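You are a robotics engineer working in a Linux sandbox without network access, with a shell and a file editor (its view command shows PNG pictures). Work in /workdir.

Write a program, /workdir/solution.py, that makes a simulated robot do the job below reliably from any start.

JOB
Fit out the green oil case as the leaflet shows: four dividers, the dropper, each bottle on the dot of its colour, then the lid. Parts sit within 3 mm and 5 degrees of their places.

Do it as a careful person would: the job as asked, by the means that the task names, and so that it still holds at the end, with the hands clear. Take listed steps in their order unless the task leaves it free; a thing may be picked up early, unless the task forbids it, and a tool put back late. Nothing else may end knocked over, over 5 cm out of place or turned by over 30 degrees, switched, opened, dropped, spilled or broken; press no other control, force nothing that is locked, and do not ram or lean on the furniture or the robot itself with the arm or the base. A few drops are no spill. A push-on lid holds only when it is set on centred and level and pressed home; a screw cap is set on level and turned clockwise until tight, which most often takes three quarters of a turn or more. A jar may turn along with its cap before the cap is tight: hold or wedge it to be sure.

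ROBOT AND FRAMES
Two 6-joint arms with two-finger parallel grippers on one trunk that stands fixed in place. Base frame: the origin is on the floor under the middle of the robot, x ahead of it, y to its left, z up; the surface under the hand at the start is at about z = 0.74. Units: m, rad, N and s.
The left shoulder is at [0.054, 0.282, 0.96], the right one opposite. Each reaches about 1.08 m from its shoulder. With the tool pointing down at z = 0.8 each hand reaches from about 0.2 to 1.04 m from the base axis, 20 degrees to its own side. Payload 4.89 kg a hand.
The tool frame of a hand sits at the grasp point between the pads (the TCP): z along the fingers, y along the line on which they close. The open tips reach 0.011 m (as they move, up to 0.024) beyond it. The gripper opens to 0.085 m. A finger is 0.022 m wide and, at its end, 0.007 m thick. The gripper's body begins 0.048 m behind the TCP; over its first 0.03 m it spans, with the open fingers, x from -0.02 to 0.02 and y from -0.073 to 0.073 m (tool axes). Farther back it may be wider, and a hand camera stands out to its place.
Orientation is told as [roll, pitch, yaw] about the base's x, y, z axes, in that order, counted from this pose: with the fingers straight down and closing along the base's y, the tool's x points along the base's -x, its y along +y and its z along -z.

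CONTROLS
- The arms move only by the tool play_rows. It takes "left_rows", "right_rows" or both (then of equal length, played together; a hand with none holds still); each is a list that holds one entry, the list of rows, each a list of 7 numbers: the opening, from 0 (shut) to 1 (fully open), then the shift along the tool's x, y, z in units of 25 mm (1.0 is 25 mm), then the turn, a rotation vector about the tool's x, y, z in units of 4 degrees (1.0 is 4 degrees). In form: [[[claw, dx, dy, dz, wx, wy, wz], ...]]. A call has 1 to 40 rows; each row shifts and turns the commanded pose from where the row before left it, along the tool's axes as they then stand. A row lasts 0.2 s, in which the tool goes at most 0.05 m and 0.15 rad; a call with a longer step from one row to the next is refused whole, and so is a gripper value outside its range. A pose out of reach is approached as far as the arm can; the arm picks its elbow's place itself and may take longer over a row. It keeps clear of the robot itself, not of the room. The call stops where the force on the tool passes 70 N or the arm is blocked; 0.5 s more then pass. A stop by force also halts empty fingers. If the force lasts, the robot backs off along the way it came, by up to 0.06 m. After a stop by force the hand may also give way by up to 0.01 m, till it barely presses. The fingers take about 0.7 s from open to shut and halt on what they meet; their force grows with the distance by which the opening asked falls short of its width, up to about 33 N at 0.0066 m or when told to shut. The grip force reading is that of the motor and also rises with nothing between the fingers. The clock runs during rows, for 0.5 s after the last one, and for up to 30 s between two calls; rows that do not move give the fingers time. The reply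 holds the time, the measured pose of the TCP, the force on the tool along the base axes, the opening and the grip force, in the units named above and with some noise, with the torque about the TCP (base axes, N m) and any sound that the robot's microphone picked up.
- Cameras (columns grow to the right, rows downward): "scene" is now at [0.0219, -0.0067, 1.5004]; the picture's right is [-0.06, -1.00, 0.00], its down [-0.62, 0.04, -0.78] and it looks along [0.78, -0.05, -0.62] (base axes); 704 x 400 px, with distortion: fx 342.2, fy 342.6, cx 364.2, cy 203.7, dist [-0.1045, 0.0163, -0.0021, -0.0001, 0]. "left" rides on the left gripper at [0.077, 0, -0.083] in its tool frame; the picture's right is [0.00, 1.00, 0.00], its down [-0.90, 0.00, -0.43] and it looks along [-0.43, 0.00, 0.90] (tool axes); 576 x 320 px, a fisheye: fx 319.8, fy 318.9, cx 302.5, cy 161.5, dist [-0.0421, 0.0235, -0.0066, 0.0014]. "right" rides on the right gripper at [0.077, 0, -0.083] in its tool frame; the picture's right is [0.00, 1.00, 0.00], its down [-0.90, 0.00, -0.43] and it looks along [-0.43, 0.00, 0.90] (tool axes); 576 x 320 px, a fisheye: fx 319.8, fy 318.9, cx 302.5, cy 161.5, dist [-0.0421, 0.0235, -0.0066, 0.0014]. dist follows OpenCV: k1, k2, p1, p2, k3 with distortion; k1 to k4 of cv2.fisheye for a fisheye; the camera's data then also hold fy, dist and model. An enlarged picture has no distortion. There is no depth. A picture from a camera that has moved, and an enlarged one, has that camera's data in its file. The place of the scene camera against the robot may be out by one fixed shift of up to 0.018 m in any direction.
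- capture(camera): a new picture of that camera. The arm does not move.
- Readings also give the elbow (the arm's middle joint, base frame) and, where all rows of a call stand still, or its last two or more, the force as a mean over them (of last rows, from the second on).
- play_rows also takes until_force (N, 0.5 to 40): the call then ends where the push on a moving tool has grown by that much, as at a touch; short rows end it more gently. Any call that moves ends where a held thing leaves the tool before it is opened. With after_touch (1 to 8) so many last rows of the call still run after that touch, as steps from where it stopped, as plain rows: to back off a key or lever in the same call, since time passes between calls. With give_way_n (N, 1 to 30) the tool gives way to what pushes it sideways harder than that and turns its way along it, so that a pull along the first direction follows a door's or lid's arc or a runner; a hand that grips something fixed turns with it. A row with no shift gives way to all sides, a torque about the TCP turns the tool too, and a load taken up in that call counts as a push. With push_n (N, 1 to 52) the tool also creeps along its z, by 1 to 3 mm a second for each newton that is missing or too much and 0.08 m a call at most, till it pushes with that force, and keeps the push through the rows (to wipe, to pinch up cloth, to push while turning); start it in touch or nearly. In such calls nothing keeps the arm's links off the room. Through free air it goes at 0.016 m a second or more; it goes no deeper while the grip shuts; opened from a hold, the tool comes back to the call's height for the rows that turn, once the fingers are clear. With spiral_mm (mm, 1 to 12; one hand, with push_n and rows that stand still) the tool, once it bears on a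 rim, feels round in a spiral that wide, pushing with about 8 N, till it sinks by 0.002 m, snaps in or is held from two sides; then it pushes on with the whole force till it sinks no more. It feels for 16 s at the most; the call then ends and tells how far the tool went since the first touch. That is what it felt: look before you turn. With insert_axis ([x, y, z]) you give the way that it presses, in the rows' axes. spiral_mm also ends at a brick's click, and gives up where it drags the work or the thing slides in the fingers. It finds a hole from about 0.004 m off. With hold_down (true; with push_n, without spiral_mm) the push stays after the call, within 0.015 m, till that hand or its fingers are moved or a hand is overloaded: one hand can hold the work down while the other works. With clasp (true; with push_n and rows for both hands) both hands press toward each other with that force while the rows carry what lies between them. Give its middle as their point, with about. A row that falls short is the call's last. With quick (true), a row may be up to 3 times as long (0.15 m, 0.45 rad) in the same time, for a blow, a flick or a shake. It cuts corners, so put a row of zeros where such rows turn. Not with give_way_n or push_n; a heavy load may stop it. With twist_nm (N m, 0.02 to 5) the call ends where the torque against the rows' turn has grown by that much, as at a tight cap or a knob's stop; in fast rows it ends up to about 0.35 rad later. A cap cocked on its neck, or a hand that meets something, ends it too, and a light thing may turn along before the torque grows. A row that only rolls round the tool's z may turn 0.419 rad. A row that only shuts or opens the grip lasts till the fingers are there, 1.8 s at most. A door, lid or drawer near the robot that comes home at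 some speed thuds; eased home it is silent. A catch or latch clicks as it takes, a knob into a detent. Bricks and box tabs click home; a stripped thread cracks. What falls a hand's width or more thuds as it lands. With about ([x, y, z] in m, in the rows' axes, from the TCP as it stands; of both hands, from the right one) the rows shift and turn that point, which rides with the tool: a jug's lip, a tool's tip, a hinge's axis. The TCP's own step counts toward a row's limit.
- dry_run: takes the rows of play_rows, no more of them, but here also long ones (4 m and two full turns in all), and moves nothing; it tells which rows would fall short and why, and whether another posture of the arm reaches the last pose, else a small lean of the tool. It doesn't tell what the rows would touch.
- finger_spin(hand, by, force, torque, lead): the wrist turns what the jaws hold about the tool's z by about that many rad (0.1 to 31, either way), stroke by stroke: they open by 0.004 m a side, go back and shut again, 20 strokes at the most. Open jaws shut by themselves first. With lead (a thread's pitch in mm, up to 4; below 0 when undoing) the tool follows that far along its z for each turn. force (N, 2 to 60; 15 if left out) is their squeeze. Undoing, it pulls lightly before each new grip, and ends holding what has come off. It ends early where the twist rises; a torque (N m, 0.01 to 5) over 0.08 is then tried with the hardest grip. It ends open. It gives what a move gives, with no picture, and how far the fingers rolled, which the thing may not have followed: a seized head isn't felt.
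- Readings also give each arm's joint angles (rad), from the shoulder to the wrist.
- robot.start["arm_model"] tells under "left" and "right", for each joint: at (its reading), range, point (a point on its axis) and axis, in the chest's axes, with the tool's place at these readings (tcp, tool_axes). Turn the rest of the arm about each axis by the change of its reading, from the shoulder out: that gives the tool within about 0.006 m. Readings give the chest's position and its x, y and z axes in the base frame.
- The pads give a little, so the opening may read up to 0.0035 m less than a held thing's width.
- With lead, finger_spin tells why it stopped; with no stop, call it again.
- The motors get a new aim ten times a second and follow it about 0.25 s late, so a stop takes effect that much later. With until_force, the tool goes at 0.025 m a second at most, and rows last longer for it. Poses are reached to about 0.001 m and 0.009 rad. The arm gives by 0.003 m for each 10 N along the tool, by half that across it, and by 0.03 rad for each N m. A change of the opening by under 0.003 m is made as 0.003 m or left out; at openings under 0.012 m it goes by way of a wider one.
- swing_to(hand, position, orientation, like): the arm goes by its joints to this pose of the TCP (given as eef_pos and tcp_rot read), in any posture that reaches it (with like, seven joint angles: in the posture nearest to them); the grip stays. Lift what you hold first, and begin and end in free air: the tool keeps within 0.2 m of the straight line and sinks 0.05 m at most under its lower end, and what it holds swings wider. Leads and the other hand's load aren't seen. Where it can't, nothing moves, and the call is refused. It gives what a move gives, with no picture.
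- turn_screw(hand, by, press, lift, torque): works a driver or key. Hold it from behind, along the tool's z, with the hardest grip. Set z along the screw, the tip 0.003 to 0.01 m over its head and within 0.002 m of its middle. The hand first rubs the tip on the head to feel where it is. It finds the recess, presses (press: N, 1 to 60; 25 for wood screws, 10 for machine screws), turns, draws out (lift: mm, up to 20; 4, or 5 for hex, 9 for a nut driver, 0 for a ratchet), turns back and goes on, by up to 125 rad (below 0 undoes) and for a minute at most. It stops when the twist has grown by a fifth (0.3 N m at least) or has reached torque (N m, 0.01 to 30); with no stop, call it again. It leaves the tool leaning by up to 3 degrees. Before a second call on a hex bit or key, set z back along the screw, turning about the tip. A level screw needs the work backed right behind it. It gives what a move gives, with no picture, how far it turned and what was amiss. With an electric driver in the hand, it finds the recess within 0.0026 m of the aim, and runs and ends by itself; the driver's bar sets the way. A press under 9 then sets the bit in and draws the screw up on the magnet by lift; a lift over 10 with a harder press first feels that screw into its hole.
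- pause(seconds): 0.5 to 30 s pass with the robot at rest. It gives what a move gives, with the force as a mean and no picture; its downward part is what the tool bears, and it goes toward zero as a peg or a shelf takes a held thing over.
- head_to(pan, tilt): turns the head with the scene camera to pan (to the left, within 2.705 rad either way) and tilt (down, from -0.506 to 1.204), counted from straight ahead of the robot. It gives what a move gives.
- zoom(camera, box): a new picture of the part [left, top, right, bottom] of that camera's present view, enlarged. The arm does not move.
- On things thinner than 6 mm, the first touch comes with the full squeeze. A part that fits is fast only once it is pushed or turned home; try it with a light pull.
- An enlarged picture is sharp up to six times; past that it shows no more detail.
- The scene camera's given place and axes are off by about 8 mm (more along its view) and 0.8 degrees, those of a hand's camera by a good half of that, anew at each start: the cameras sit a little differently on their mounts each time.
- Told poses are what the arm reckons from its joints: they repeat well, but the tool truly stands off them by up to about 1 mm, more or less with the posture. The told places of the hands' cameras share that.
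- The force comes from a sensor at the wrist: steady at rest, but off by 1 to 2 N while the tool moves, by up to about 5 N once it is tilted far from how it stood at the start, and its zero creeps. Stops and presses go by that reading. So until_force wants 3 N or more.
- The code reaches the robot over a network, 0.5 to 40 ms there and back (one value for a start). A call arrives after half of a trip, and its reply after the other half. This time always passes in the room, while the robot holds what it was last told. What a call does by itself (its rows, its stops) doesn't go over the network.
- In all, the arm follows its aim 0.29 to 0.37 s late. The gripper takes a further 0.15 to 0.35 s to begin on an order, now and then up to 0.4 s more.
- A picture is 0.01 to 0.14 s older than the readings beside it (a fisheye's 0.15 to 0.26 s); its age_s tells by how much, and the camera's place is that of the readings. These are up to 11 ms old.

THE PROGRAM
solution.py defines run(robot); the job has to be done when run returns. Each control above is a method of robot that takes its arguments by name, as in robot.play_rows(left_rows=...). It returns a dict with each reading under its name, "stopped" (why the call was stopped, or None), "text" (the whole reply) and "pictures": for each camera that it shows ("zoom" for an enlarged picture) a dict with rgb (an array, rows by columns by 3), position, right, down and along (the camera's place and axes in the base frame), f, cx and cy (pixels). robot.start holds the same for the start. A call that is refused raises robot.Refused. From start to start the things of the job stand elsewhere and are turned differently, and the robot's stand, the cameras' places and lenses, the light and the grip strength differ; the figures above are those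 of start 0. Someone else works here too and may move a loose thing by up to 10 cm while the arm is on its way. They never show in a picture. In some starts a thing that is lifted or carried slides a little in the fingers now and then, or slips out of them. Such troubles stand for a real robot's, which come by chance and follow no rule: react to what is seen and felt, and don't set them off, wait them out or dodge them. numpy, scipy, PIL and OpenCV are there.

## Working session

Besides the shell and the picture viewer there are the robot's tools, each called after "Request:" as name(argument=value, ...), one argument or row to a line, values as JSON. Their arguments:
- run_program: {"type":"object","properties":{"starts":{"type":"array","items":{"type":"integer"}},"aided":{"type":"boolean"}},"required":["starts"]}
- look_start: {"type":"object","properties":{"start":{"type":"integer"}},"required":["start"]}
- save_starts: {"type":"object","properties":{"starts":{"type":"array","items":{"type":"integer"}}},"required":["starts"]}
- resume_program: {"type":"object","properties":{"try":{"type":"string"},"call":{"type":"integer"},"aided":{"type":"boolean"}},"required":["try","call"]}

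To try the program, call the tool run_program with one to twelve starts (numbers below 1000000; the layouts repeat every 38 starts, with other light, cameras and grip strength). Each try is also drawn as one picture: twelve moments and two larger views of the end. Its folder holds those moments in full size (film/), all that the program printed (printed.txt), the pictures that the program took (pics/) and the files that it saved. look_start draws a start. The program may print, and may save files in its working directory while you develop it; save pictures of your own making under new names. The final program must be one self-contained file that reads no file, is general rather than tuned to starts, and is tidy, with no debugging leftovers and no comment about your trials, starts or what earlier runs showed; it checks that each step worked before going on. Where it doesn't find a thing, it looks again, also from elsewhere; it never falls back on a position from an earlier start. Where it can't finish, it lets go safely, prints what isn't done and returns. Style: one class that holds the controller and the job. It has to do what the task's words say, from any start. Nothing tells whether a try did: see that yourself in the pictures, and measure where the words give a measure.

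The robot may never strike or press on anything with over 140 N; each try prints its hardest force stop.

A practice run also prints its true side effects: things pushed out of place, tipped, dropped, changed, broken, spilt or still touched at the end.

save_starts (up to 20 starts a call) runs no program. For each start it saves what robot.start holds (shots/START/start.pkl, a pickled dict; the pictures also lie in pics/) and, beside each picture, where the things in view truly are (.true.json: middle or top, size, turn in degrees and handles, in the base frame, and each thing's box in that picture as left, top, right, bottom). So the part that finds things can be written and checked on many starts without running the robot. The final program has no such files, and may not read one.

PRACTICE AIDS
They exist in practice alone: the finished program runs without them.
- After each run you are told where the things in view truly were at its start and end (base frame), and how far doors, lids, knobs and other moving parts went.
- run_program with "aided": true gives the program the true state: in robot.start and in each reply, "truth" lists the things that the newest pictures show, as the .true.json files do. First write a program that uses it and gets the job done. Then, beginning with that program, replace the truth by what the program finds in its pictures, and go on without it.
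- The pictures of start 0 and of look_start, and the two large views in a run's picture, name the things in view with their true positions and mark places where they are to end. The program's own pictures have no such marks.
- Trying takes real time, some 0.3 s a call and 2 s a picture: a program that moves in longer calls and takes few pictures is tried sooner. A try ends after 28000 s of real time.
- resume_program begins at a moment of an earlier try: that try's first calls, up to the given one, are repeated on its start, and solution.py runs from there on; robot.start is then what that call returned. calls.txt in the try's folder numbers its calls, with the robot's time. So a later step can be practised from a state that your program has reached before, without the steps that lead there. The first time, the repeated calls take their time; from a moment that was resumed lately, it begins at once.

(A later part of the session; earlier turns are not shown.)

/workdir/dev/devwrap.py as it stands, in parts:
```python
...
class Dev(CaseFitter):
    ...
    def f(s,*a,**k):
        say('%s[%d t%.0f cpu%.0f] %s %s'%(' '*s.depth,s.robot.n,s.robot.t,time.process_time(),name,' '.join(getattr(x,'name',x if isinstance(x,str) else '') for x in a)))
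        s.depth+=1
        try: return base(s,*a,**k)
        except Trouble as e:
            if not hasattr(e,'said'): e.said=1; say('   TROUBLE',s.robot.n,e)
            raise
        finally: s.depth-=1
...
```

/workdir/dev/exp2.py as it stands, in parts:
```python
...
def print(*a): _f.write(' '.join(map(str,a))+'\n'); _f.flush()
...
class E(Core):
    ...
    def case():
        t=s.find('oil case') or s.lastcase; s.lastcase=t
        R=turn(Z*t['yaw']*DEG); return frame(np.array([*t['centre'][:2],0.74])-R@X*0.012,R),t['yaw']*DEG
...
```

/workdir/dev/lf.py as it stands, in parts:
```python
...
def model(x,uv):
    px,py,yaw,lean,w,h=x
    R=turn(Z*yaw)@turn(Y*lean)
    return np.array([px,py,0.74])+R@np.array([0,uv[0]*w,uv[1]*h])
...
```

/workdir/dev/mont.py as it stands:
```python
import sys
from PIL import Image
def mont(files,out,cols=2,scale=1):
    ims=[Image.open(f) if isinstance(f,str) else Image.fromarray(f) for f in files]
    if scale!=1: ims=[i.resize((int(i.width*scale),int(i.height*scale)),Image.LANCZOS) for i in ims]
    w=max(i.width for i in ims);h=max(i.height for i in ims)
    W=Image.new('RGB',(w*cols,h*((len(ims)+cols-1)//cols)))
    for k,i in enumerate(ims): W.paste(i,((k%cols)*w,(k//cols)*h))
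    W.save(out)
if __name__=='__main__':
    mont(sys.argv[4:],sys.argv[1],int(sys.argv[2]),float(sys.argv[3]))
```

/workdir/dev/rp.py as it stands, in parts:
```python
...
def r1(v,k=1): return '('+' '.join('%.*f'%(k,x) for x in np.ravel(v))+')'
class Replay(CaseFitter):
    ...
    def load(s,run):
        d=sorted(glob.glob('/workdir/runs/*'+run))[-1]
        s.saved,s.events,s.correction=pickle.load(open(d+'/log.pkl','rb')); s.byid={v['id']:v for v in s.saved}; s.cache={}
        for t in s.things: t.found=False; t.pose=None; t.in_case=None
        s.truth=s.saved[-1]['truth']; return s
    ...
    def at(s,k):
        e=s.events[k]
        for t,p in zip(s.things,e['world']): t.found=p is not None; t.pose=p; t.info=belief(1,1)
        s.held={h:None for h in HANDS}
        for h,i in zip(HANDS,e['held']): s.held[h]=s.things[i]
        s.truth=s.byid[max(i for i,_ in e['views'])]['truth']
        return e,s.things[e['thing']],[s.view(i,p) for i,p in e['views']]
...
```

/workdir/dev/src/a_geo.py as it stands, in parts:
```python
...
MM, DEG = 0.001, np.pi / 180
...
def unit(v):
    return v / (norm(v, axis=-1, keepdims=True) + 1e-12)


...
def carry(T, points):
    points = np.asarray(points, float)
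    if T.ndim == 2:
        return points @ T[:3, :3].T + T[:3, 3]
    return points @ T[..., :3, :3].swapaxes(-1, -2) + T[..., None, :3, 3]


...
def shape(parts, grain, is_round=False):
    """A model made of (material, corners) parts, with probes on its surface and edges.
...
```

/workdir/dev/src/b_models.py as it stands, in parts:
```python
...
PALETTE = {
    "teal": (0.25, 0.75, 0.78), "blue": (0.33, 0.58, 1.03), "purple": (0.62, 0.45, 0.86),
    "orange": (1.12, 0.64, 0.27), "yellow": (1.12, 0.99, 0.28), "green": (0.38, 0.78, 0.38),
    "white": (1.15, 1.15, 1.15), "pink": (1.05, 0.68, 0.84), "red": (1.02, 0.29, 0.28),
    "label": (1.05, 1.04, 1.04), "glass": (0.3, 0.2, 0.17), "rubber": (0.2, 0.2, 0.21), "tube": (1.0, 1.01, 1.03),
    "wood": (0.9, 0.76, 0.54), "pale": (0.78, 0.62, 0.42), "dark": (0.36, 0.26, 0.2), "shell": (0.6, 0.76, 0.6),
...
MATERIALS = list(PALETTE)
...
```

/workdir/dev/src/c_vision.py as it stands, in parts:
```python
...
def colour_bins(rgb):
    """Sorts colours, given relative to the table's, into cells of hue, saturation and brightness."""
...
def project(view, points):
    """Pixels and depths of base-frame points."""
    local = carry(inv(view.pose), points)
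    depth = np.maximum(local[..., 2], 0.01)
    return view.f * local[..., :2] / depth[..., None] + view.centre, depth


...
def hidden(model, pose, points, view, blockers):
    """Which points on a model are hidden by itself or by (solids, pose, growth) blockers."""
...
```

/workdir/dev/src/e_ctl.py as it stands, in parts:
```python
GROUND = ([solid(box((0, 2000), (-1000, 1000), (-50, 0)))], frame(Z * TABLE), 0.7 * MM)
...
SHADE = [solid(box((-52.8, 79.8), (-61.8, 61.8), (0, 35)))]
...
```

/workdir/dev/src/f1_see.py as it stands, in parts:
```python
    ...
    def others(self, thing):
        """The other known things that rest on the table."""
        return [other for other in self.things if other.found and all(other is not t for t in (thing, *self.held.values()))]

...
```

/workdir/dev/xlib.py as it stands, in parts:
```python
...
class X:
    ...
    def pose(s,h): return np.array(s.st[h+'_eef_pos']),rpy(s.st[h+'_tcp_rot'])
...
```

```bash
cd /workdir/dev; cat rp.py hyp.py; python3 rp.py 016_start0 430 620 623 624
```

```text
"""offline replay of logged views"""
import glob,sys,time,pickle,os
exec(compile(''.join(open(f).read() for f in sorted(glob.glob('/workdir/dev/src/[a-f]*.py'))),'src','exec'))
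from mont import mont
NAMES=dict(lavender='purple',eucalyptus='blue',tea='teal',peppermint='green',lemon='yellow',mandarin='orange',clove='red',geranium='pink',frankincense='white')
_START=pickle.load(open('/workdir/shots/0/start.pkl','rb'))
def r1(v,k=1): return '('+' '.join('%.*f'%(k,x) for x in np.ravel(v))+')'
class Replay(CaseFitter):
    def __init__(s): super().__init__(SimpleNamespace(start=_START))
    def load(s,run):
        d=sorted(glob.glob('/workdir/runs/*'+run))[-1]
        s.saved,s.events,s.correction=pickle.load(open(d+'/log.pkl','rb')); s.byid={v['id']:v for v in s.saved}; s.cache={}
        for t in s.things: t.found=False; t.pose=None; t.in_case=None
        s.truth=s.saved[-1]['truth']; return s
    def view(s,id,pose=None):
        p=s.byid[id]
        if id not in s.cache:
            rgb=cv2.imdecode(p['png'],1)
            v=SimpleNamespace(id=id,rgb=rgb,camera=p['camera'],image=(rgb/p['white']).astype(np.float32),f=p['f'],centre=p['centre'],told=p['told'],carrier=p['carrier'],blockers=[])
            for h in HANDS:
                solids=[solid(c) for c in gripper_parts(p['widths'][h])]
                v.blockers.append((solids[3:]+(solids[:2]+HOUSING)*(h!=v.camera),p['tools'][h],0.8*MM))
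                if p['held'][h]: v.blockers.append((s.things[p['held'][h][0]].model.solids,p['held'][h][1],MM))
                if h!=v.camera: v.blockers.append((arm_solids(h,p['tools'][h]),np.eye(4),0.0))
            read_colours(v,s.densities,s.likely); s.cache[id]=v
        v=s.cache[id]
        if pose is None: s.correct(v)
        else: v.pose=pose
        return v
    def at(s,k):
        e=s.events[k]
        for t,p in zip(s.things,e['world']): t.found=p is not None; t.pose=p; t.info=belief(1,1)
        s.held={h:None for h in HANDS}
        for h,i in zip(HANDS,e['held']): s.held[h]=s.things[i]
        s.truth=s.byid[max(i for i,_ in e['views'])]['truth']
        return e,s.things[e['thing']],[s.view(i,p) for i,p in e['views']]
    def redo(s,k):
        e,t,vs=s.at(k); return t,vs,s.measure(t,e['guess'],e['trust'],vs,e['reach'])
    def err(s,thing,pose):
        c=carry(pose,{'case':(0.012,0,0.024),'lid':(0,0,0.0325)}.get(thing.name,(0,0,0)))
        tr=[t for t in s.truth if t['name']==thing.name]
        if not tr: return 0,'at'+r1(c,3)
        t=min(tr,key=lambda t:norm(c-t['centre'])); e=(c-t['centre'])/MM
        tilt=angle(pose[:3,2],Z)/DEG; tilt=abs(90-tilt) if thing.name=='dropper' else tilt
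        return norm(e),'err%s%s tilt %.1f/%d'%(r1(e),' !!' if norm(e)>3 else '',tilt,t['tilt'])
    def fs(s,t,f): return t.name+(': none' if f is None else ' %s s%.2f c%.2f n%d %s'%('ok' if f.good else 'BAD',f.support,f.colour,f.count,s.err(t,f.pose)[1]))
def draw(view,marks,scale=1):
    im=cv2.resize(view.rgb,None,fx=scale,fy=scale,interpolation=cv2.INTER_CUBIC)
    for m in marks:
        if m is None: continue
        for p,w in zip(m.pixels,getattr(m,'weight',np.ones(len(m.pixels)))):
            cv2.circle(im,tuple(np.round(((p+0.5)*scale-0.5)*16).astype(int).tolist()),14,(0,255,0) if w>0.4 else (255,0,0),-1,cv2.LINE_AA,4)
    return im
def show(vs,f,out='/workdir/view/a.png',most=6,crop=True):
    ims=[]
    for v,m in sorted([(v,m) for v,m in zip(vs,f.marks) if m],key=lambda x:-len(x[1].pixels))[:most]:
        lo,hi=m.pixels.min(0),m.pixels.max(0); c=(lo+hi)/2; r=max((hi-lo).max()*0.65,40); k=200/r
        im=cv2.warpAffine(v.rgb,np.array([[k,0,200-k*c[0]],[0,k,200-k*c[1]]]),(400,400),flags=cv2.INTER_CUBIC)
        for p,w in zip(m.pixels,m.weight): cv2.circle(im,tuple(np.round(((p-c)*k+200)*16).astype(int).tolist()),16,(0,255,0) if w>0.4 else (255,0,0),-1,cv2.LINE_AA,4)
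        cv2.putText(im,'%d %s'%(v.id,v.camera),(4,14),0,0.5,(255,255,0),1); ims.append(im)
    if out and ims: mont(ims,out,min(3,len(ims)))
    return ims
if __name__=='__main__':
    s=Replay().load(sys.argv[1]); ims=[]
    for k in map(int,sys.argv[2:]):
        t,vs,f=s.redo(k); print(k,s.events[k]['by'],s.fs(t,f)); ims+=show(vs,f,None,6 if len(sys.argv)==3 else 3)
    mont(ims,'/workdir/view/a.png',min(len(ims),4 if len(ims)>6 else 3))
"""hyp.py RUN k : redo the search whose fit event is k, show the hypotheses"""
from rp import *
class H(Replay):
    def loose_fit(s,t,g,vs):
        f=super().loose_fit(t,g,vs); s.fits.append(f); return f
s=H().load(sys.argv[1]); ims=[]
for k in map(int,sys.argv[2:]):
    e,t,vs=s.at(k); s.fits=[]; t.lost=int(os.environ.get('LOST',0)); t.found=False; t0=time.time(); b=s.best_fit(t,vs); print(k,len(vs),'views %.1fs'%(time.time()-t0),s.fs(t,b))
    for f in s.fits: print('   ',s.fs(t,f)); ims+=show(vs,f,None,1)
    tr=[x for x in s.truth if x['name']==t.name]
    if tr and t.name=='dropper':
        x=tr[0]; fs=[s.loose_fit(t,frame(x['centre'],turn(Z*(x['yaw']+a)*DEG)@turn(X*90*DEG)),vs) for a in (0,90,180,270)]; f=max(fs,key=lambda f:f.merit)
        cells=[unexplained(t.model,v,s.others(t)) for v in vs]
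        print('TRUE',s.fs(t,f),rough_score(t.model,np.array([f.pose]+[g.pose for g in s.fits[:4]]),vs,cells,1.9*MM,200)); ims=ims[:4]+show(vs,f,None,4)
mont([cv2.resize(i,(300,300)) for i in ims[:12]],'/workdir/view/a.png',4)
430 check green bottle BAD s0.69 c0.48 n312 err(-0.6 -0.9 -0.3) tilt 0.9/0
620 check blue bottle BAD s0.78 c0.39 n288 err(-1.8 1.7 0.1) tilt 0.4/0
623 check yellow bottle BAD s0.74 c0.42 n389 err(-1.5 1.2 0.1) tilt 0.1/0
624 check green bottle BAD s0.75 c0.39 n307 err(-2.4 1.3 0.1) tilt 0.4/0
```

View /workdir/view/a.png

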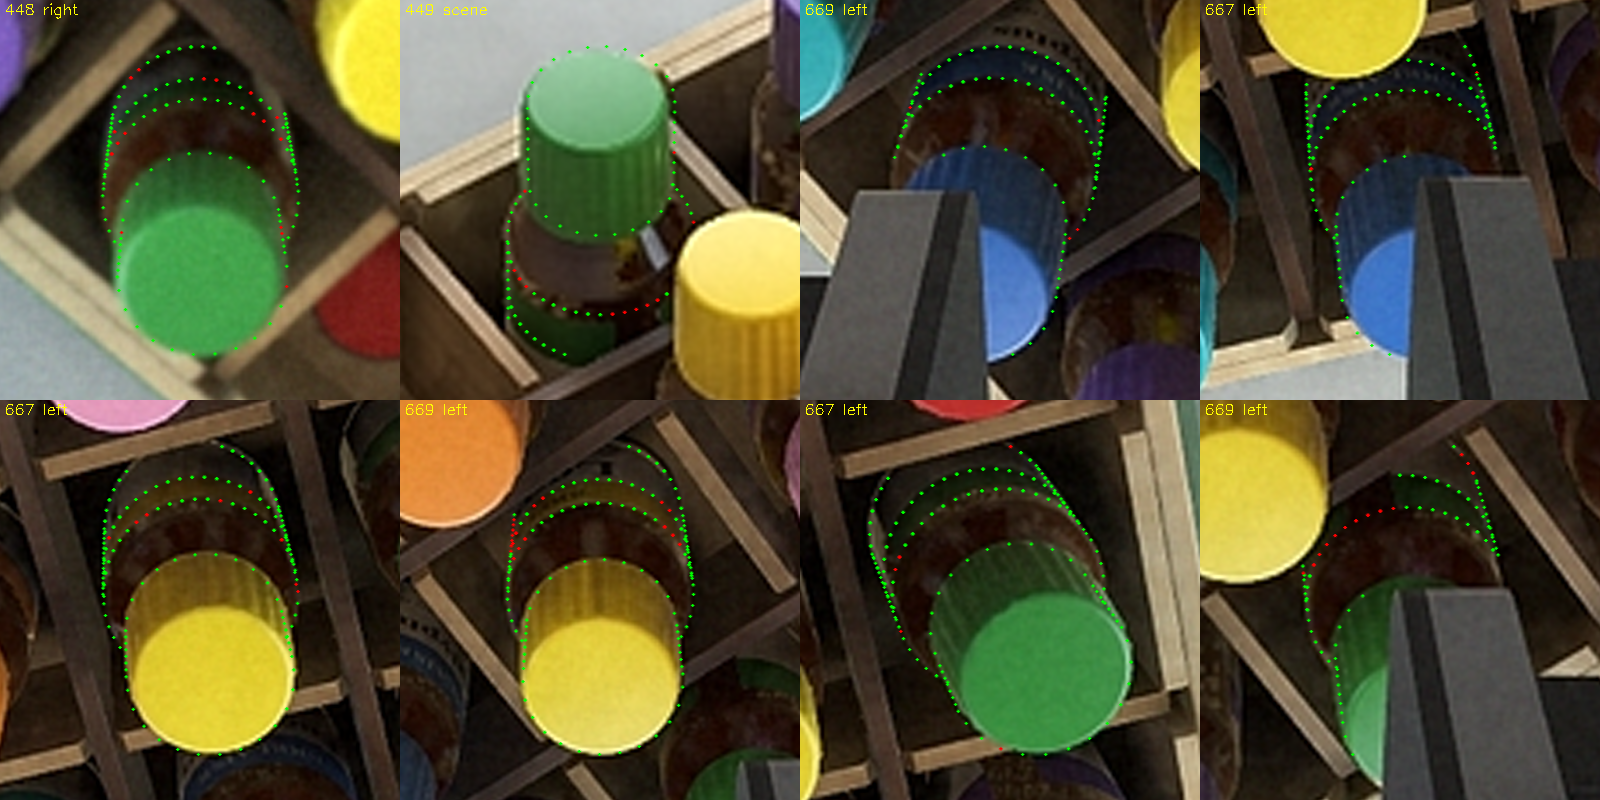

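```bash
cd /workdir/dev; sed -n 180,215p ../runs/016_start3/log.txt | cut -c1-150; sed -n 306,325p ../runs/016_start3/log.txt | cut -c1-150
```

```text
   held #281 s0.86 c0.75 n357 slip (0.5 0.2 -0.7) (-0.2 0.2 -0.0) at(0.603 -0.028 0.857) err(-0.1 -0.9 -0.3) tilt 0.3/0
   align (0.0 -0.7 0.0) (0.2 -0.2 -0.1) x1 (0.0 -0.7 0.1) (0.2 -0.2 -0.1)
   touch -0.8 (-0.4 0.1 0.9)
   track case #282 ok s0.76 c0.91 n1150 at(0.635 -0.001 0.764) err(0.6 -0.1 0.1) tilt 0.2/0 dyaw -0.0
   check #283 blue bottle SEATED s0.73 c0.76 n330 off (-1.0 0.6 -0.0) 0.5deg at(0.602 -0.029 0.776) err(0.3 -1.0 0.0) tilt 0.5/0
[259 t475 cpu70] install purple bottle
 [259 t475 cpu70] inspect purple bottle
   search purple bottle #291 ok s0.44 c0.75 n454 at(0.790 -0.169 0.761) err(-3.1 1.0 9.4) !! tilt 67.8/90
  [263 t483 cpu71] find purple bottle
   search purple bottle: none
   search purple bottle #309 ok s0.81 c0.85 n488 at(0.784 -0.169 0.761) err(-9.3 1.4 8.9) !! tilt 87.2/90
   search purple bottle: none
  [276 t506 cpu78] find purple bottle
   search purple bottle #332 ok s0.82 c0.81 n442 at(0.773 -0.167 0.771) err(-20.1 3.2 19.4) !! tilt 88.8/90
   search purple bottle #340 ok s0.84 c0.84 n1023 at(0.792 -0.171 0.753) err(-0.6 -1.1 0.8) tilt 90.0/90
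   search purple bottle: none
   TROUBLE 302 the purple bottle could not be measured
[302 t553 cpu90] install purple bottle
 [302 t553 cpu90] inspect purple bottle
  [302 t553 cpu90] find purple bottle
   search purple bottle #363 ok s0.80 c0.85 n494 at(0.769 -0.165 0.775) err(-23.6 4.7 22.6) !! tilt 86.0/90
   search purple bottle #373 ok s0.52 c0.71 n1028 at(0.790 -0.170 0.758) err(-2.7 -0.4 6.2) !! tilt 76.8/90
   search purple bottle: none
  [328 t603 cpu104] find purple bottle
   search purple bottle #393 ok s0.79 c0.86 n494 at(0.774 -0.166 0.770) err(-18.8 3.6 18.0) !! tilt 86.4/90
   search purple bottle #399 ok s0.52 c0.71 n1033 at(0.790 -0.170 0.758) err(-2.9 -0.2 6.1) !! tilt 76.9/90
   search purple bottle: none
  [354 t651 cpu116] find purple bottle
   search purple bottle #424 ok s0.79 c0.79 n492 at(0.766 -0.165 0.778) err(-27.0 5.4 25.8) !! tilt 86.2/90
   search purple bottle: none
   TROUBLE 376 the purple bottle is nowhere to be seen
[376 t688 cpu126] install purple bottle
 [376 t688 cpu126] inspect purple bottle
  [376 t688 cpu126] find purple bottle
   search purple bottle: none
   search purple bottle #454 ok s0.80 c0.83 n488 at(0.775 -0.167 0.769) err(-18.0 3.4 17.2) !! tilt 86.5/90
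  [826 t1541 cpu363] find purple bottle
   search purple bottle #989 ok s0.68 c0.79 n452 at(0.791 -0.173 0.759) err(-2.1 -3.0 7.2) !! tilt 91.3/90
   search purple bottle #1001 ok s0.65 c0.82 n456 at(0.792 -0.171 0.755) err(-1.0 -1.5 3.5) !! tilt 87.9/90
   track tray #1003 ok s0.85 c0.98 n196 at(0.815 -0.295 0.739)
   track pink bottle #1004 ok s0.85 c0.80 n162 at(0.852 -0.187 0.769) err(0.2 -0.9 -1.1) tilt 0.2/0
 [834 t1563 cpu369] plan purple bottle
   move cost 37 seat
 [834 t1563 cpu369] take purple bottle 
   way right cost 21+30 open 38 lean -45 w 20 q (22 68 41 22 -38 -62)
   track purple bottle #1005 ok s0.89 c0.91 n236 at(0.793 -0.170 0.755) err(0.2 -0.2 2.8) tilt 89.0/90
   align (0.6 1.4 0.0) (-0.1 -0.1 0.5) x2 (-0.1 0.3 0.2) (-0.1 -0.1 0.0)
 [843 t1582 cpu369] leave right  
   track case #1006 ok s0.83 c0.98 n421 at(0.635 -0.001 0.764) err(1.0 0.1 0.1) tilt 0.2/0 dyaw -0.1
   held #1008 s0.84 c0.79 n386 slip (-1.1 -0.3 1.7) (0.2 0.6 -1.5) at(0.618 -0.059 0.857) err(-0.2 -0.1 -0.8) tilt 1.4/2
   align (0.4 0.1 0.0) (0.2 0.2 -0.1) x2 (0.4 0.1 -0.2) (0.1 -0.3 -0.2)
   touch -1.4 (-0.2 -0.4 0.1)
   track case #1009 ok s0.80 c0.94 n1199 at(0.635 -0.001 0.764) err(0.7 0.1 0.1) tilt 0.2/0 dyaw -0.1
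   check #1010 purple bottle SEATED s0.69 c0.78 n240 off (-0.4 0.5 -0.1) 0.7deg at(0.616 -0.061 0.776) err(0.3 -1.3 1.0) tilt 0.6/0
[855 t1600 cpu370] install orange bottle
 [855 t1600 cpu370] inspect orange bottle
```

```bash
cd /workdir/dev; python3 hyp.py 016_start3 291 295
```

```text
291 2 views 1.0s purple bottle: none
    purple bottle BAD s0.91 c0.89 n459 err(0.3 -0.5 1.1) tilt 89.1/90
    purple bottle BAD s0.91 c0.90 n459 err(0.3 -0.5 1.1) tilt 89.1/90
    purple bottle BAD s0.91 c0.88 n449 err(0.2 -0.5 1.0) tilt 89.1/90
    purple bottle BAD s0.39 c0.64 n448 err(-1.5 -2.8 1.5) !! tilt 88.0/90
    purple bottle BAD s0.44 c0.53 n455 err(-3.7 -2.0 11.0) !! tilt 62.9/90
    purple bottle BAD s0.91 c0.91 n450 err(0.1 -0.5 1.0) tilt 89.2/90
    purple bottle BAD s0.45 c0.57 n458 err(-4.6 -1.8 11.9) !! tilt 63.3/90
    purple bottle BAD s0.91 c0.88 n450 err(0.2 -0.5 1.0) tilt 89.3/90
    purple bottle BAD s0.38 c0.53 n446 err(-7.6 -0.4 17.5) !! tilt 40.1/90
    purple bottle BAD s0.39 c0.56 n460 err(-8.3 1.1 18.5) !! tilt 53.8/90
295 2 views 1.2s purple bottle: none
    purple bottle BAD s0.89 c0.94 n445 err(-0.0 -0.5 0.9) tilt 89.4/90
    purple bottle BAD s0.89 c0.93 n450 err(-0.0 -0.5 1.1) tilt 89.1/90
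    purple bottle BAD s0.89 c0.95 n458 err(0.1 -0.5 0.9) tilt 89.5/90
    purple bottle BAD s0.88 c0.93 n451 err(-0.2 -0.6 1.1) tilt 89.2/90
    purple bottle BAD s0.89 c0.93 n460 err(-0.1 -0.5 1.1) tilt 89.1/90
    purple bottle BAD s0.89 c0.92 n457 err(-0.2 -0.6 0.9) tilt 89.5/90
    purple bottle BAD s0.89 c0.95 n460 err(-0.1 -0.5 0.9) tilt 89.3/90
    purple bottle BAD s0.89 c0.95 n452 err(-0.2 -0.6 1.0) tilt 89.3/90
    purple bottle BAD s0.89 c0.93 n451 err(-0.2 -0.5 1.0) tilt 89.2/90
    purple bottle BAD s0.89 c0.94 n459 err(0.1 -0.5 1.0) tilt 89.3/90
```

View /workdir/view/a.png

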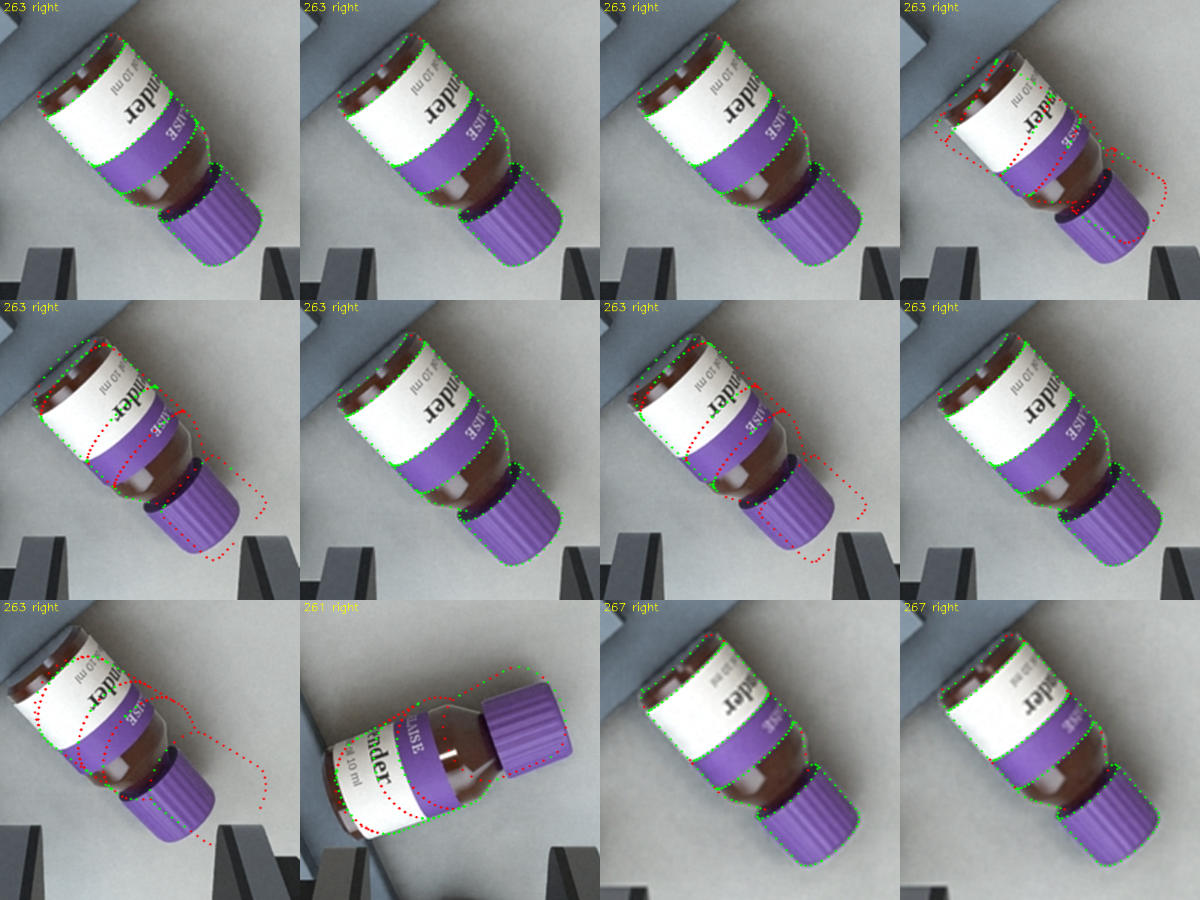

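```bash
cd /workdir/dev; sed -n 122,262p ../runs/016_start4/log.txt | cut -c1-160
```

```text
[168 t313 cpu58] install dropper
 [168 t313 cpu58] inspect dropper
   search dropper #255 ok s0.83 c0.99 n223 at(0.865 -0.415 0.761) err(0.0 -0.4 -0.9) tilt 0.8/0
   track tray #257 ok s0.63 c0.94 n381 at(0.865 -0.298 0.739)
   track orange bottle #258 ok s0.80 c0.93 n363 at(0.820 -0.359 0.777) err(-0.1 -0.6 -0.1) tilt 0.3/0
 [173 t325 cpu59] plan dropper
   move cost 21 seat
 [173 t325 cpu59] take dropper 
   way right cost 6+30 open 34 lean -75 w 16 q (-5 66 38 13 -14 -1)
   track dropper #259 ok s0.82 c1.00 n139 at(0.865 -0.415 0.762) err(0.1 -0.5 -0.4) tilt 1.1/0
   align (-0.0 0.6 0.0) (-0.3 -0.2 -0.0) x2 (0.3 -0.4 -0.2) (0.3 -0.1 0.0)
 [182 t341 cpu59] leave right  
   track case #260 ok s0.83 c0.95 n605 at(0.635 0.002 0.764) err(0.0 0.4 -0.2) tilt 0.1/0 dyaw -0.3
   held #263 s0.84 c0.47 n233 slip (0.0 0.0 0.0) (-0.0 0.0 0.0) at(0.580 -0.018 0.867) err(0.9 -0.1 0.5) tilt 0.1/10
   TROUBLE 185 the dropper cannot be made out in the fingers
 [185 t344 cpu60] leave right  
   track case #266 ok s0.83 c0.95 n606 at(0.635 0.002 0.764) err(0.0 0.5 -0.2) tilt 0.1/0 dyaw -0.3
   held #270 s0.84 c0.44 n232 slip (0.0 0.0 0.0) (-0.0 0.0 0.0) at(0.580 -0.018 0.867) err(1.1 -0.2 0.5) tilt 0.1/10
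   TROUBLE 188 the dropper cannot be made out in the fingers
 [188 t346 cpu61] leave right  
   track case #272 ok s0.83 c0.92 n606 at(0.635 0.002 0.764) err(-0.0 0.5 -0.2) tilt 0.1/0 dyaw -0.3
   held #275 s0.84 c0.45 n233 slip (0.0 0.0 0.0) (-0.0 0.0 0.0) at(0.580 -0.018 0.867) err(1.1 -0.2 0.5) tilt 0.1/10
   TROUBLE 191 the dropper cannot be made out in the fingers
[191 t349 cpu62] put_down right
   touch 0.3 (0.9 1.3 2.4)
[195 t361 cpu62] install dropper
 [195 t361 cpu62] inspect dropper
   search dropper #280 ok s0.71 c0.99 n353 at(0.587 -0.415 0.748) err(0.9 -0.2 -0.0) tilt 0.7/9
 [199 t366 cpu63] plan dropper
   move cost 52 seat
 [199 t366 cpu64] take dropper 
   way right cost 7+60 open 34 lean -75 w 16 q (-11 32 106 14 -5 -11)
   track dropper #283 ok s0.76 c1.00 n178 at(0.587 -0.415 0.748) err(0.6 -0.4 -0.1) tilt 1.5/9
   align (0.9 0.7 0.0) (0.0 -0.1 -0.3) x2 (-0.2 -0.3 -0.9) (0.0 -0.1 0.2)
 [208 t382 cpu64] leave right  
   track case #284 ok s0.83 c0.92 n602 at(0.635 0.002 0.764) err(0.2 0.4 -0.2) tilt 0.1/0 dyaw -0.3
   held #288 s0.59 c0.59 n256 slip (7.4 0.0 2.2) (-6.9 1.3 -2.1) at(0.577 -0.010 0.865) err(-2.3 7.1 -0.5) !! tilt 1.1/12
   track case #290 ok s0.83 c0.88 n580 at(0.635 0.002 0.764) err(-0.3 0.3 -0.2) tilt 0.1/0 dyaw -0.3
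   held #292 s0.67 c0.64 n253 slip (-2.0 -0.8 -2.5) (1.9 -0.6 0.8) at(0.580 -0.020 0.867) err(-1.8 4.0 1.7) !! tilt 0.7/5
   TROUBLE 214 there is no room to set the dropper down in this grip
 [214 t388 cpu65] leave right  
   TROUBLE 214 there is no room to set the dropper down in this grip
 [214 t388 cpu65] leave right  
   TROUBLE 214 there is no room to set the dropper down in this grip
[214 t388 cpu65] put_down right
   touch -6.1 (0.7 0.9 0.5)
[218 t401 cpu66] install dropper
 [218 t401 cpu66] inspect dropper
   search dropper #293 ok s0.71 c0.99 n355 at(0.594 -0.414 0.748) err(0.2 -0.2 -0.0) tilt 0.6/9
 [222 t406 cpu68] plan dropper
   move cost 83 seat
 [222 t406 cpu68] take dropper 
   way right cost 8+90 open 34 lean -75 w 16 q (-13 33 105 14 -2 -12)
   track dropper #302 ok s0.75 c1.00 n178 at(0.594 -0.414 0.748) err(0.3 -0.3 -0.1) tilt 1.5/9
   align (-0.4 0.0 0.0) (0.0 0.1 0.2) x0 (-0.4 0.0 0.0) (0.0 0.1 0.2)
 [229 t420 cpu68] leave right  
   track case #303 ok s0.82 c0.95 n598 at(0.635 0.002 0.764) err(0.1 0.2 -0.2) tilt 0.1/0 dyaw -0.3
   held #306 s0.86 c0.37 n229 slip (0.0 0.0 0.0) (-0.0 0.0 0.0) at(0.580 -0.017 0.865) err(0.0 0.0 -0.5) tilt 0.1/9
   TROUBLE 232 the dropper cannot be made out in the fingers
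 [232 t423 cpu69] leave right  
   track case #309 ok s0.82 c0.92 n599 at(0.635 0.002 0.764) err(0.1 0.4 -0.3) tilt 0.1/0 dyaw -0.3
   held #313 s0.59 c0.60 n251 slip (6.7 0.2 2.2) (-6.5 1.4 -2.0) at(0.578 -0.010 0.865) err(-2.2 6.7 0.1) !! tilt 1.3/9
   track case #315 ok s0.81 c0.88 n606 at(0.635 0.002 0.764) err(-0.2 0.3 -0.2) tilt 0.1/0 dyaw -0.3
   held #317 s0.69 c0.57 n250 slip (1.2 -0.3 -5.9) (0.2 -0.6 0.2) at(0.581 -0.017 0.872) err(-1.1 6.7 5.7) !! tilt 0.9/3
   TROUBLE 238 there is no room to set the dropper down in this grip
 [238 t427 cpu70] leave right  
   TROUBLE 238 there is no room to set the dropper down in this grip
[238 t427 cpu70] put_down right
   touch -2.7 (0.6 0.8 0.9)
[242 t440 cpu70] install dropper
 [242 t440 cpu70] inspect dropper
   search dropper #321 ok s0.70 c0.99 n352 at(0.596 -0.414 0.748) err(0.3 0.2 -0.1) tilt 0.4/9
 [246 t445 cpu72] plan dropper
   move cost 200 to(0.588 -0.414 0.749) tilt 94
 [246 t445 cpu74] take dropper 
   way right cost 75+52 open 20 lean -90 w 13 q (-10 31 114 -2 -7 -10)
   track dropper #327 ok s0.75 c1.00 n186 at(0.596 -0.414 0.748) err(0.3 -0.0 -0.1) tilt 0.9/9
   align (-0.7 0.8 0.0) (-0.1 -0.1 -0.1) x2 (0.2 -0.5 -0.2) (-0.1 -0.0 -0.1)
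   TROUBLE 256 the fingers did not get hold of the dropper
[256 t465 cpu74] install dropper
 [256 t465 cpu74] inspect dropper
   search dropper #328 ok s0.72 c0.99 n320 at(0.596 -0.414 0.748) err(0.4 -0.3 -0.1) tilt 0.7/9
 [260 t470 cpu76] plan dropper
   move cost 182 seat
 [260 t470 cpu77] take dropper 
   way right cost 77+120 open 23 lean -75 w 16 q (-10 33 105 13 -8 -8)
   track dropper #337 ok s0.75 c1.00 n179 at(0.596 -0.414 0.748) err(0.1 -0.5 -0.1) tilt 1.7/9
   align (-0.1 -0.1 0.0) (-0.3 0.1 0.2) x1 (-0.1 -0.1 0.1) (-0.3 0.1 0.2)
 [268 t486 cpu77] leave right  
   track case #338 ok s0.82 c0.92 n603 at(0.635 0.002 0.764) err(-0.1 0.2 -0.2) tilt 0.1/0 dyaw -0.3
   held #341 s0.90 c0.43 n242 slip (0.0 0.0 0.0) (-0.0 0.0 0.0) at(0.580 -0.018 0.866) err(-0.1 0.5 -0.2) tilt 0.1/14
   TROUBLE 271 the dropper cannot be made out in the fingers
 [271 t490 cpu78] leave right  
   track case #344 ok s0.83 c0.95 n601 at(0.635 0.002 0.764) err(-0.2 0.3 -0.2) tilt 0.1/0 dyaw -0.3
   held #346 s0.86 c0.40 n242 slip (0.0 0.0 0.0) (-0.0 0.0 0.0) at(0.580 -0.017 0.866) err(-0.1 0.5 -0.2) tilt 0.3/14
   TROUBLE 274 the dropper cannot be made out in the fingers
 [274 t492 cpu78] leave right  
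   track case #350 ok s0.82 c0.92 n602 at(0.635 0.002 0.764) err(-0.2 0.3 -0.2) tilt 0.2/0 dyaw -0.3
   held #352 s0.86 c0.40 n242 slip (0.0 0.0 0.0) (-0.0 0.0 0.0) at(0.580 -0.017 0.866) err(-0.1 0.5 -0.3) tilt 0.3/14
   TROUBLE 277 the dropper cannot be made out in the fingers
[277 t494 cpu79] put_down right
   touch -0.4 (0.8 1.2 1.9)
[281 t506 cpu79] install dropper
 [281 t506 cpu79] inspect dropper
   search dropper #358 ok s0.75 c1.00 n345 at(0.587 -0.419 0.748) err(-0.1 -0.6 -0.0) tilt 1.3/36
 [285 t512 cpu81] plan dropper
   move cost 89 seat
 [285 t512 cpu82] take dropper 
   way right cost 5+30 open 34 lean -90 w 16 q (-15 28 119 -1 1 -15)
   track dropper #365 ok s0.77 c1.00 n184 at(0.587 -0.419 0.748) err(-0.5 -0.7 -0.1) tilt 0.8/36
   align (0.6 -0.4 0.0) (-0.0 -0.1 0.2) x1 (0.5 -0.3 0.0) (-0.0 -0.1 0.2)
 [293 t527 cpu82] leave right  
   track case #366 ok s0.83 c0.98 n608 at(0.635 0.002 0.764) err(0.0 0.1 -0.2) tilt 0.1/0 dyaw -0.3
   held #369 s0.87 c0.45 n252 slip (0.0 0.0 0.0) (0.0 -0.0 -0.0) at(0.580 -0.017 0.867) err(-0.2 0.1 0.4) tilt 0.0/35
   TROUBLE 296 the dropper cannot be made out in the fingers
 [296 t530 cpu83] leave right  
   track case #372 ok s0.83 c1.00 n605 at(0.635 0.002 0.764) err(0.0 0.2 -0.2) tilt 0.1/0 dyaw -0.3
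   held #374 s0.84 c0.42 n255 slip (0.0 0.0 0.0) (0.0 -0.0 -0.0) at(0.580 -0.017 0.867) err(-0.1 -0.1 -0.5) tilt 0.0/35
   TROUBLE 299 the dropper cannot be made out in the fingers
 [299 t532 cpu84] leave right  
   track case #378 ok s0.83 c1.00 n604 at(0.635 0.002 0.764) err(0.0 0.2 -0.3) tilt 0.1/0 dyaw -0.3
   held #382 s0.85 c0.48 n254 slip (0.0 0.0 0.0) (0.0 -0.0 -0.0) at(0.580 -0.017 0.867) err(-0.1 -0.1 -0.5) tilt 0.0/35
   TROUBLE 302 the dropper cannot be made out in the fingers
[302 t534 cpu84] put_down right
   touch 0.0 (0.8 0.9 0.1)
[306 t546 cpu84] install dropper
 [306 t546 cpu84] inspect dropper
   search dropper #384 ok s0.74 c0.99 n335 at(0.589 -0.413 0.748) err(-0.0 -0.2 -0.0) tilt 0.7/30
 [310 t552 cpu86] plan dropper
   move cost 98 seat
 [310 t552 cpu86] take dropper 
   way right cost 9+30 open 34 lean -105 w 16 q (-15 28 129 -15 3 -15)
   track dropper #393 ok s0.73 c1.00 n186 at(0.589 -0.413 0.748) err(-0.1 -0.3 -0.2) tilt 0.5/30
   align (0.1 0.9 0.0) (0.1 -0.1 -0.1) x2 (0.2 -0.2 0.0) (0.1 -0.1 -0.1)
 [319 t568 cpu86] leave right  
   track case #394 ok s0.83 c0.90 n659 at(0.635 0.002 0.764) err(0.3 -0.1 -0.2) tilt 0.1/0 dyaw -0.3
   held #396 s0.83 c0.52 n253 slip (-0.0 0.1 0.3) (0.6 0.7 -0.2) at(0.580 -0.018 0.864) err(0.5 -0.6 -0.5) tilt 0.5/31
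   align (-0.1 -0.3 0.0) (-0.1 0.3 0.3) x2 (-0.2 -0.4 0.0) (-0.1 -0.2 -0.3)
   touch -0.1 (0.5 -0.2 1.2)
   track case #397 ok s0.81 c0.90 n1253 at(0.635 0.002 0.764) err(0.0 -0.2 -0.2) tilt 0.1/0 dyaw -0.3
   check #398 dropper SEATED s0.81 c0.92 n214 off (-0.3 -0.1 -0.0) 0.0deg at(0.581 -0.017 0.786) err(0.2 -0.3 -0.3) tilt 0.1/27
```

```bash
cd /workdir/dev; cat > col.py <<'EOF'
"""collects the pixel colours under the probes of logged fits -> col.pkl"""
from rp import *
from multiprocessing import Pool
def one(run):
    s=Replay().load(run); out=[]
    for k,e in enumerate(s.events):
        if e['thing']>=19 or e['count']<25 or e['support']<0.4: continue
        e,t,vs=s.at(k)
        if len(s.cache)>60: s.cache={}
        if t.flat and t is not s.case: continue
        if not [x for x in s.truth if x['name']==t.name]: continue
        err,_=s.err(t,e['pose'])
        blockers=[GROUND]+[(o.model.solids,o.pose,0.7*MM) for o in s.others(t) if norm(o.pose[:3,3]-e['pose'][:3,3])<0.05+o.size+t.size]
        if t is not s.case and s.case.found: blockers.append((SHADE,s.case.pose,0.))
        if t is s.case: continue
        rows=[]
        for v in vs:
            P=carry(e['pose'],t.model.points[:600]); N=t.model.normals[:600]@e['pose'][:3,:3].T
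            cosv=np.sum(N*unit(v.pose[:3,3]-P),1); f=cosv>0.25
            f[f]=~hidden(t.model,e['pose'],P[f],v,blockers)
            u,w=project(v,P[f])[0].round().astype(int).T
            rows.append(np.c_[t.model.materials[:600][f],N[f,2],cosv[f],v.soft[:,w*v.image.shape[1]+u].T,np.full(f.sum(),v.camera=='scene')])
        out.append(dict(run=run,k=k,name=t.name,by=e['by'],err=err,support=e['support'],colour=e['colour'],count=e['count'],rows=np.vstack(rows).astype(np.float32),nv=len(vs)))
    return out
if __name__=='__main__':
    with Pool(4) as p: R=sum(p.map(one,sys.argv[1:]),[])
    pickle.dump(R,open('col.pkl','wb')); print(len(R))
EOF
nproc; time python3 col.py 016_start0 016_start3 016_start4 015_start0 015_start4
```

```text
2
Still running in the background as job /tmp/bash_jobs.1000/2e09eb0f388e (pid 4999).
```

```bash
kill -- -$(cat /tmp/bash_jobs.1000/2e09eb0f388e/pid); cd /workdir/dev; free -g | head -2; ls -la ../runs/016*/log.pkl; python3 - <<'EOF'
s=open('col.py').read()
s=s.replace("or e['support']<0.4: continue","or e['support']<0.4 or len(e['views'])>4: continue").replace("Pool(4)","Pool(2)").replace("if len(s.cache)>60","if len(s.cache)>12")
s=s.replace("        e,t,vs=s.at(k)\n","        if k>800: break\n        e,t,vs=s.at(k)\n")
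open('col.py','w').write(s)
EOF
export OMP_NUM_THREADS=1 OPENBLAS_NUM_THREADS=1; time timeout 500 python3 col.py 016_start0 016_start3 016_start4 015_start0
```

```text
               total        used        free      shared  buff/cache   available
Mem:               3           2           1           0           0           1
-rw-r--r-- 1 agent agent 373541148 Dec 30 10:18 ../runs/016_start0/log.pkl
-rw-r--r-- 1 agent agent 378066729 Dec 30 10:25 ../runs/016_start3/log.pkl
-rw-r--r-- 1 agent agent 206097748 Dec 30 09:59 ../runs/016_start4/log.pkl
1488
real	0m26.629s
user	0m45.870s
sys	0m2.686s
```

```bash
cd /workdir/dev; df -h /workdir | tail -1; cat > col2.py <<'EOF'
from rp import *
R=pickle.load(open('col.pkl','rb')); s=Replay()
T=[r for r in R if r['err']<2.5]; F=[r for r in R if r['err']>12]
print(len(T),len(F))
rows=np.vstack([r['rows'] for r in T]); m=rows[:,0].astype(int); hit=s.likely[m,colour_bins(rows[:,3:6])]
for i,n in enumerate(MATERIALS):
    if (m==i).sum()<50: continue
    out=[]
    for lo,hi in((-1,0.3),(0.3,0.75),(0.75,1.1)):
        k=(m==i)&(rows[:,1]>lo)&(rows[:,1]<=hi)
        if k.sum()>20:
            rel=rows[k,3:6].mean(1)/np.mean(PALETTE[n]); out.append('hit %.2f lvl %s'%(hit[k].mean(),r1(np.percentile(rel,[5,25,50,95]),2)))
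    print('%7s'%n,' | '.join(out))
EOF
python3 col2.py
```

```text
/dev/vda        252G  4.7G   77G   6% /
856 329
   teal hit 0.80 lvl (0.30 0.60 0.74 0.99) | hit 0.88 lvl (0.52 0.80 0.93 1.48) | hit 0.99 lvl (0.95 1.13 1.22 1.51)
   blue hit 0.70 lvl (0.37 0.54 0.64 0.87) | hit 0.89 lvl (0.56 0.77 0.95 1.37) | hit 0.97 lvl (0.82 0.99 1.06 1.34)
 purple hit 0.63 lvl (0.28 0.50 0.61 0.82) | hit 0.97 lvl (0.64 0.74 0.85 1.19) | hit 1.00 lvl (0.86 0.99 1.10 1.27)
 orange hit 0.90 lvl (0.47 0.60 0.69 0.97) | hit 0.85 lvl (0.68 0.89 1.06 1.54) | hit 0.96 lvl (0.94 1.09 1.14 1.68)
 yellow hit 0.71 lvl (0.39 0.52 0.65 0.90) | hit 0.84 lvl (0.45 0.73 0.98 1.38) | hit 0.93 lvl (0.62 1.10 1.17 1.37)
  green hit 0.65 lvl (0.39 0.52 0.63 0.97) | hit 0.77 lvl (0.49 0.72 0.98 1.68) | hit 0.90 lvl (0.45 0.95 1.03 1.37)
  white hit 0.66 lvl (0.29 0.47 0.56 0.97) | hit 0.69 lvl (0.05 0.18 0.82 1.09) | hit 0.70 lvl (0.13 0.30 1.00 1.24)
   pink hit 0.66 lvl (0.24 0.41 0.65 1.00) | hit 0.87 lvl (0.47 0.90 1.04 1.22) | hit 0.89 lvl (0.84 1.11 1.17 1.37)
    red hit 0.78 lvl (0.30 0.60 0.70 1.01) | hit 0.89 lvl (0.60 0.69 0.77 1.58) | hit 0.93 lvl (0.73 0.91 1.06 1.62)
  label hit 0.86 lvl (0.36 0.58 0.68 0.98) | hit 0.92 lvl (0.43 0.74 0.89 1.25) | hit 0.96 lvl (0.69 1.05 1.20 1.32)
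  glass hit 0.83 lvl (0.69 1.32 1.60 2.69) | hit 0.76 lvl (0.61 1.11 1.41 2.82) | hit 0.82 lvl (1.12 1.31 1.56 4.13)
 rubber hit 0.96 lvl (0.58 0.73 0.88 1.51) | hit 0.94 lvl (0.45 0.87 1.17 2.21) | hit 0.97 lvl (0.53 1.08 1.32 2.37)
   tube hit 0.99 lvl (0.70 0.78 0.84 0.98) | hit 0.99 lvl (0.67 0.82 0.90 1.06) | hit 0.98 lvl (0.76 0.91 0.98 1.16)
   pale hit 0.94 lvl (0.45 0.65 0.75 1.00) | hit 0.99 lvl (0.71 0.89 1.13 1.40) | hit 0.99 lvl (0.90 1.08 1.16 1.32)
   dark hit 0.91 lvl (0.39 0.56 0.78 1.18) | hit 0.86 lvl (0.97 1.28 1.62 2.61) | hit 0.95 lvl (1.07 1.41 1.64 2.40)
  shell hit 0.83 lvl (0.40 0.48 0.55 0.71) | hit 0.84 lvl (0.82 0.94 1.09 1.41)
```

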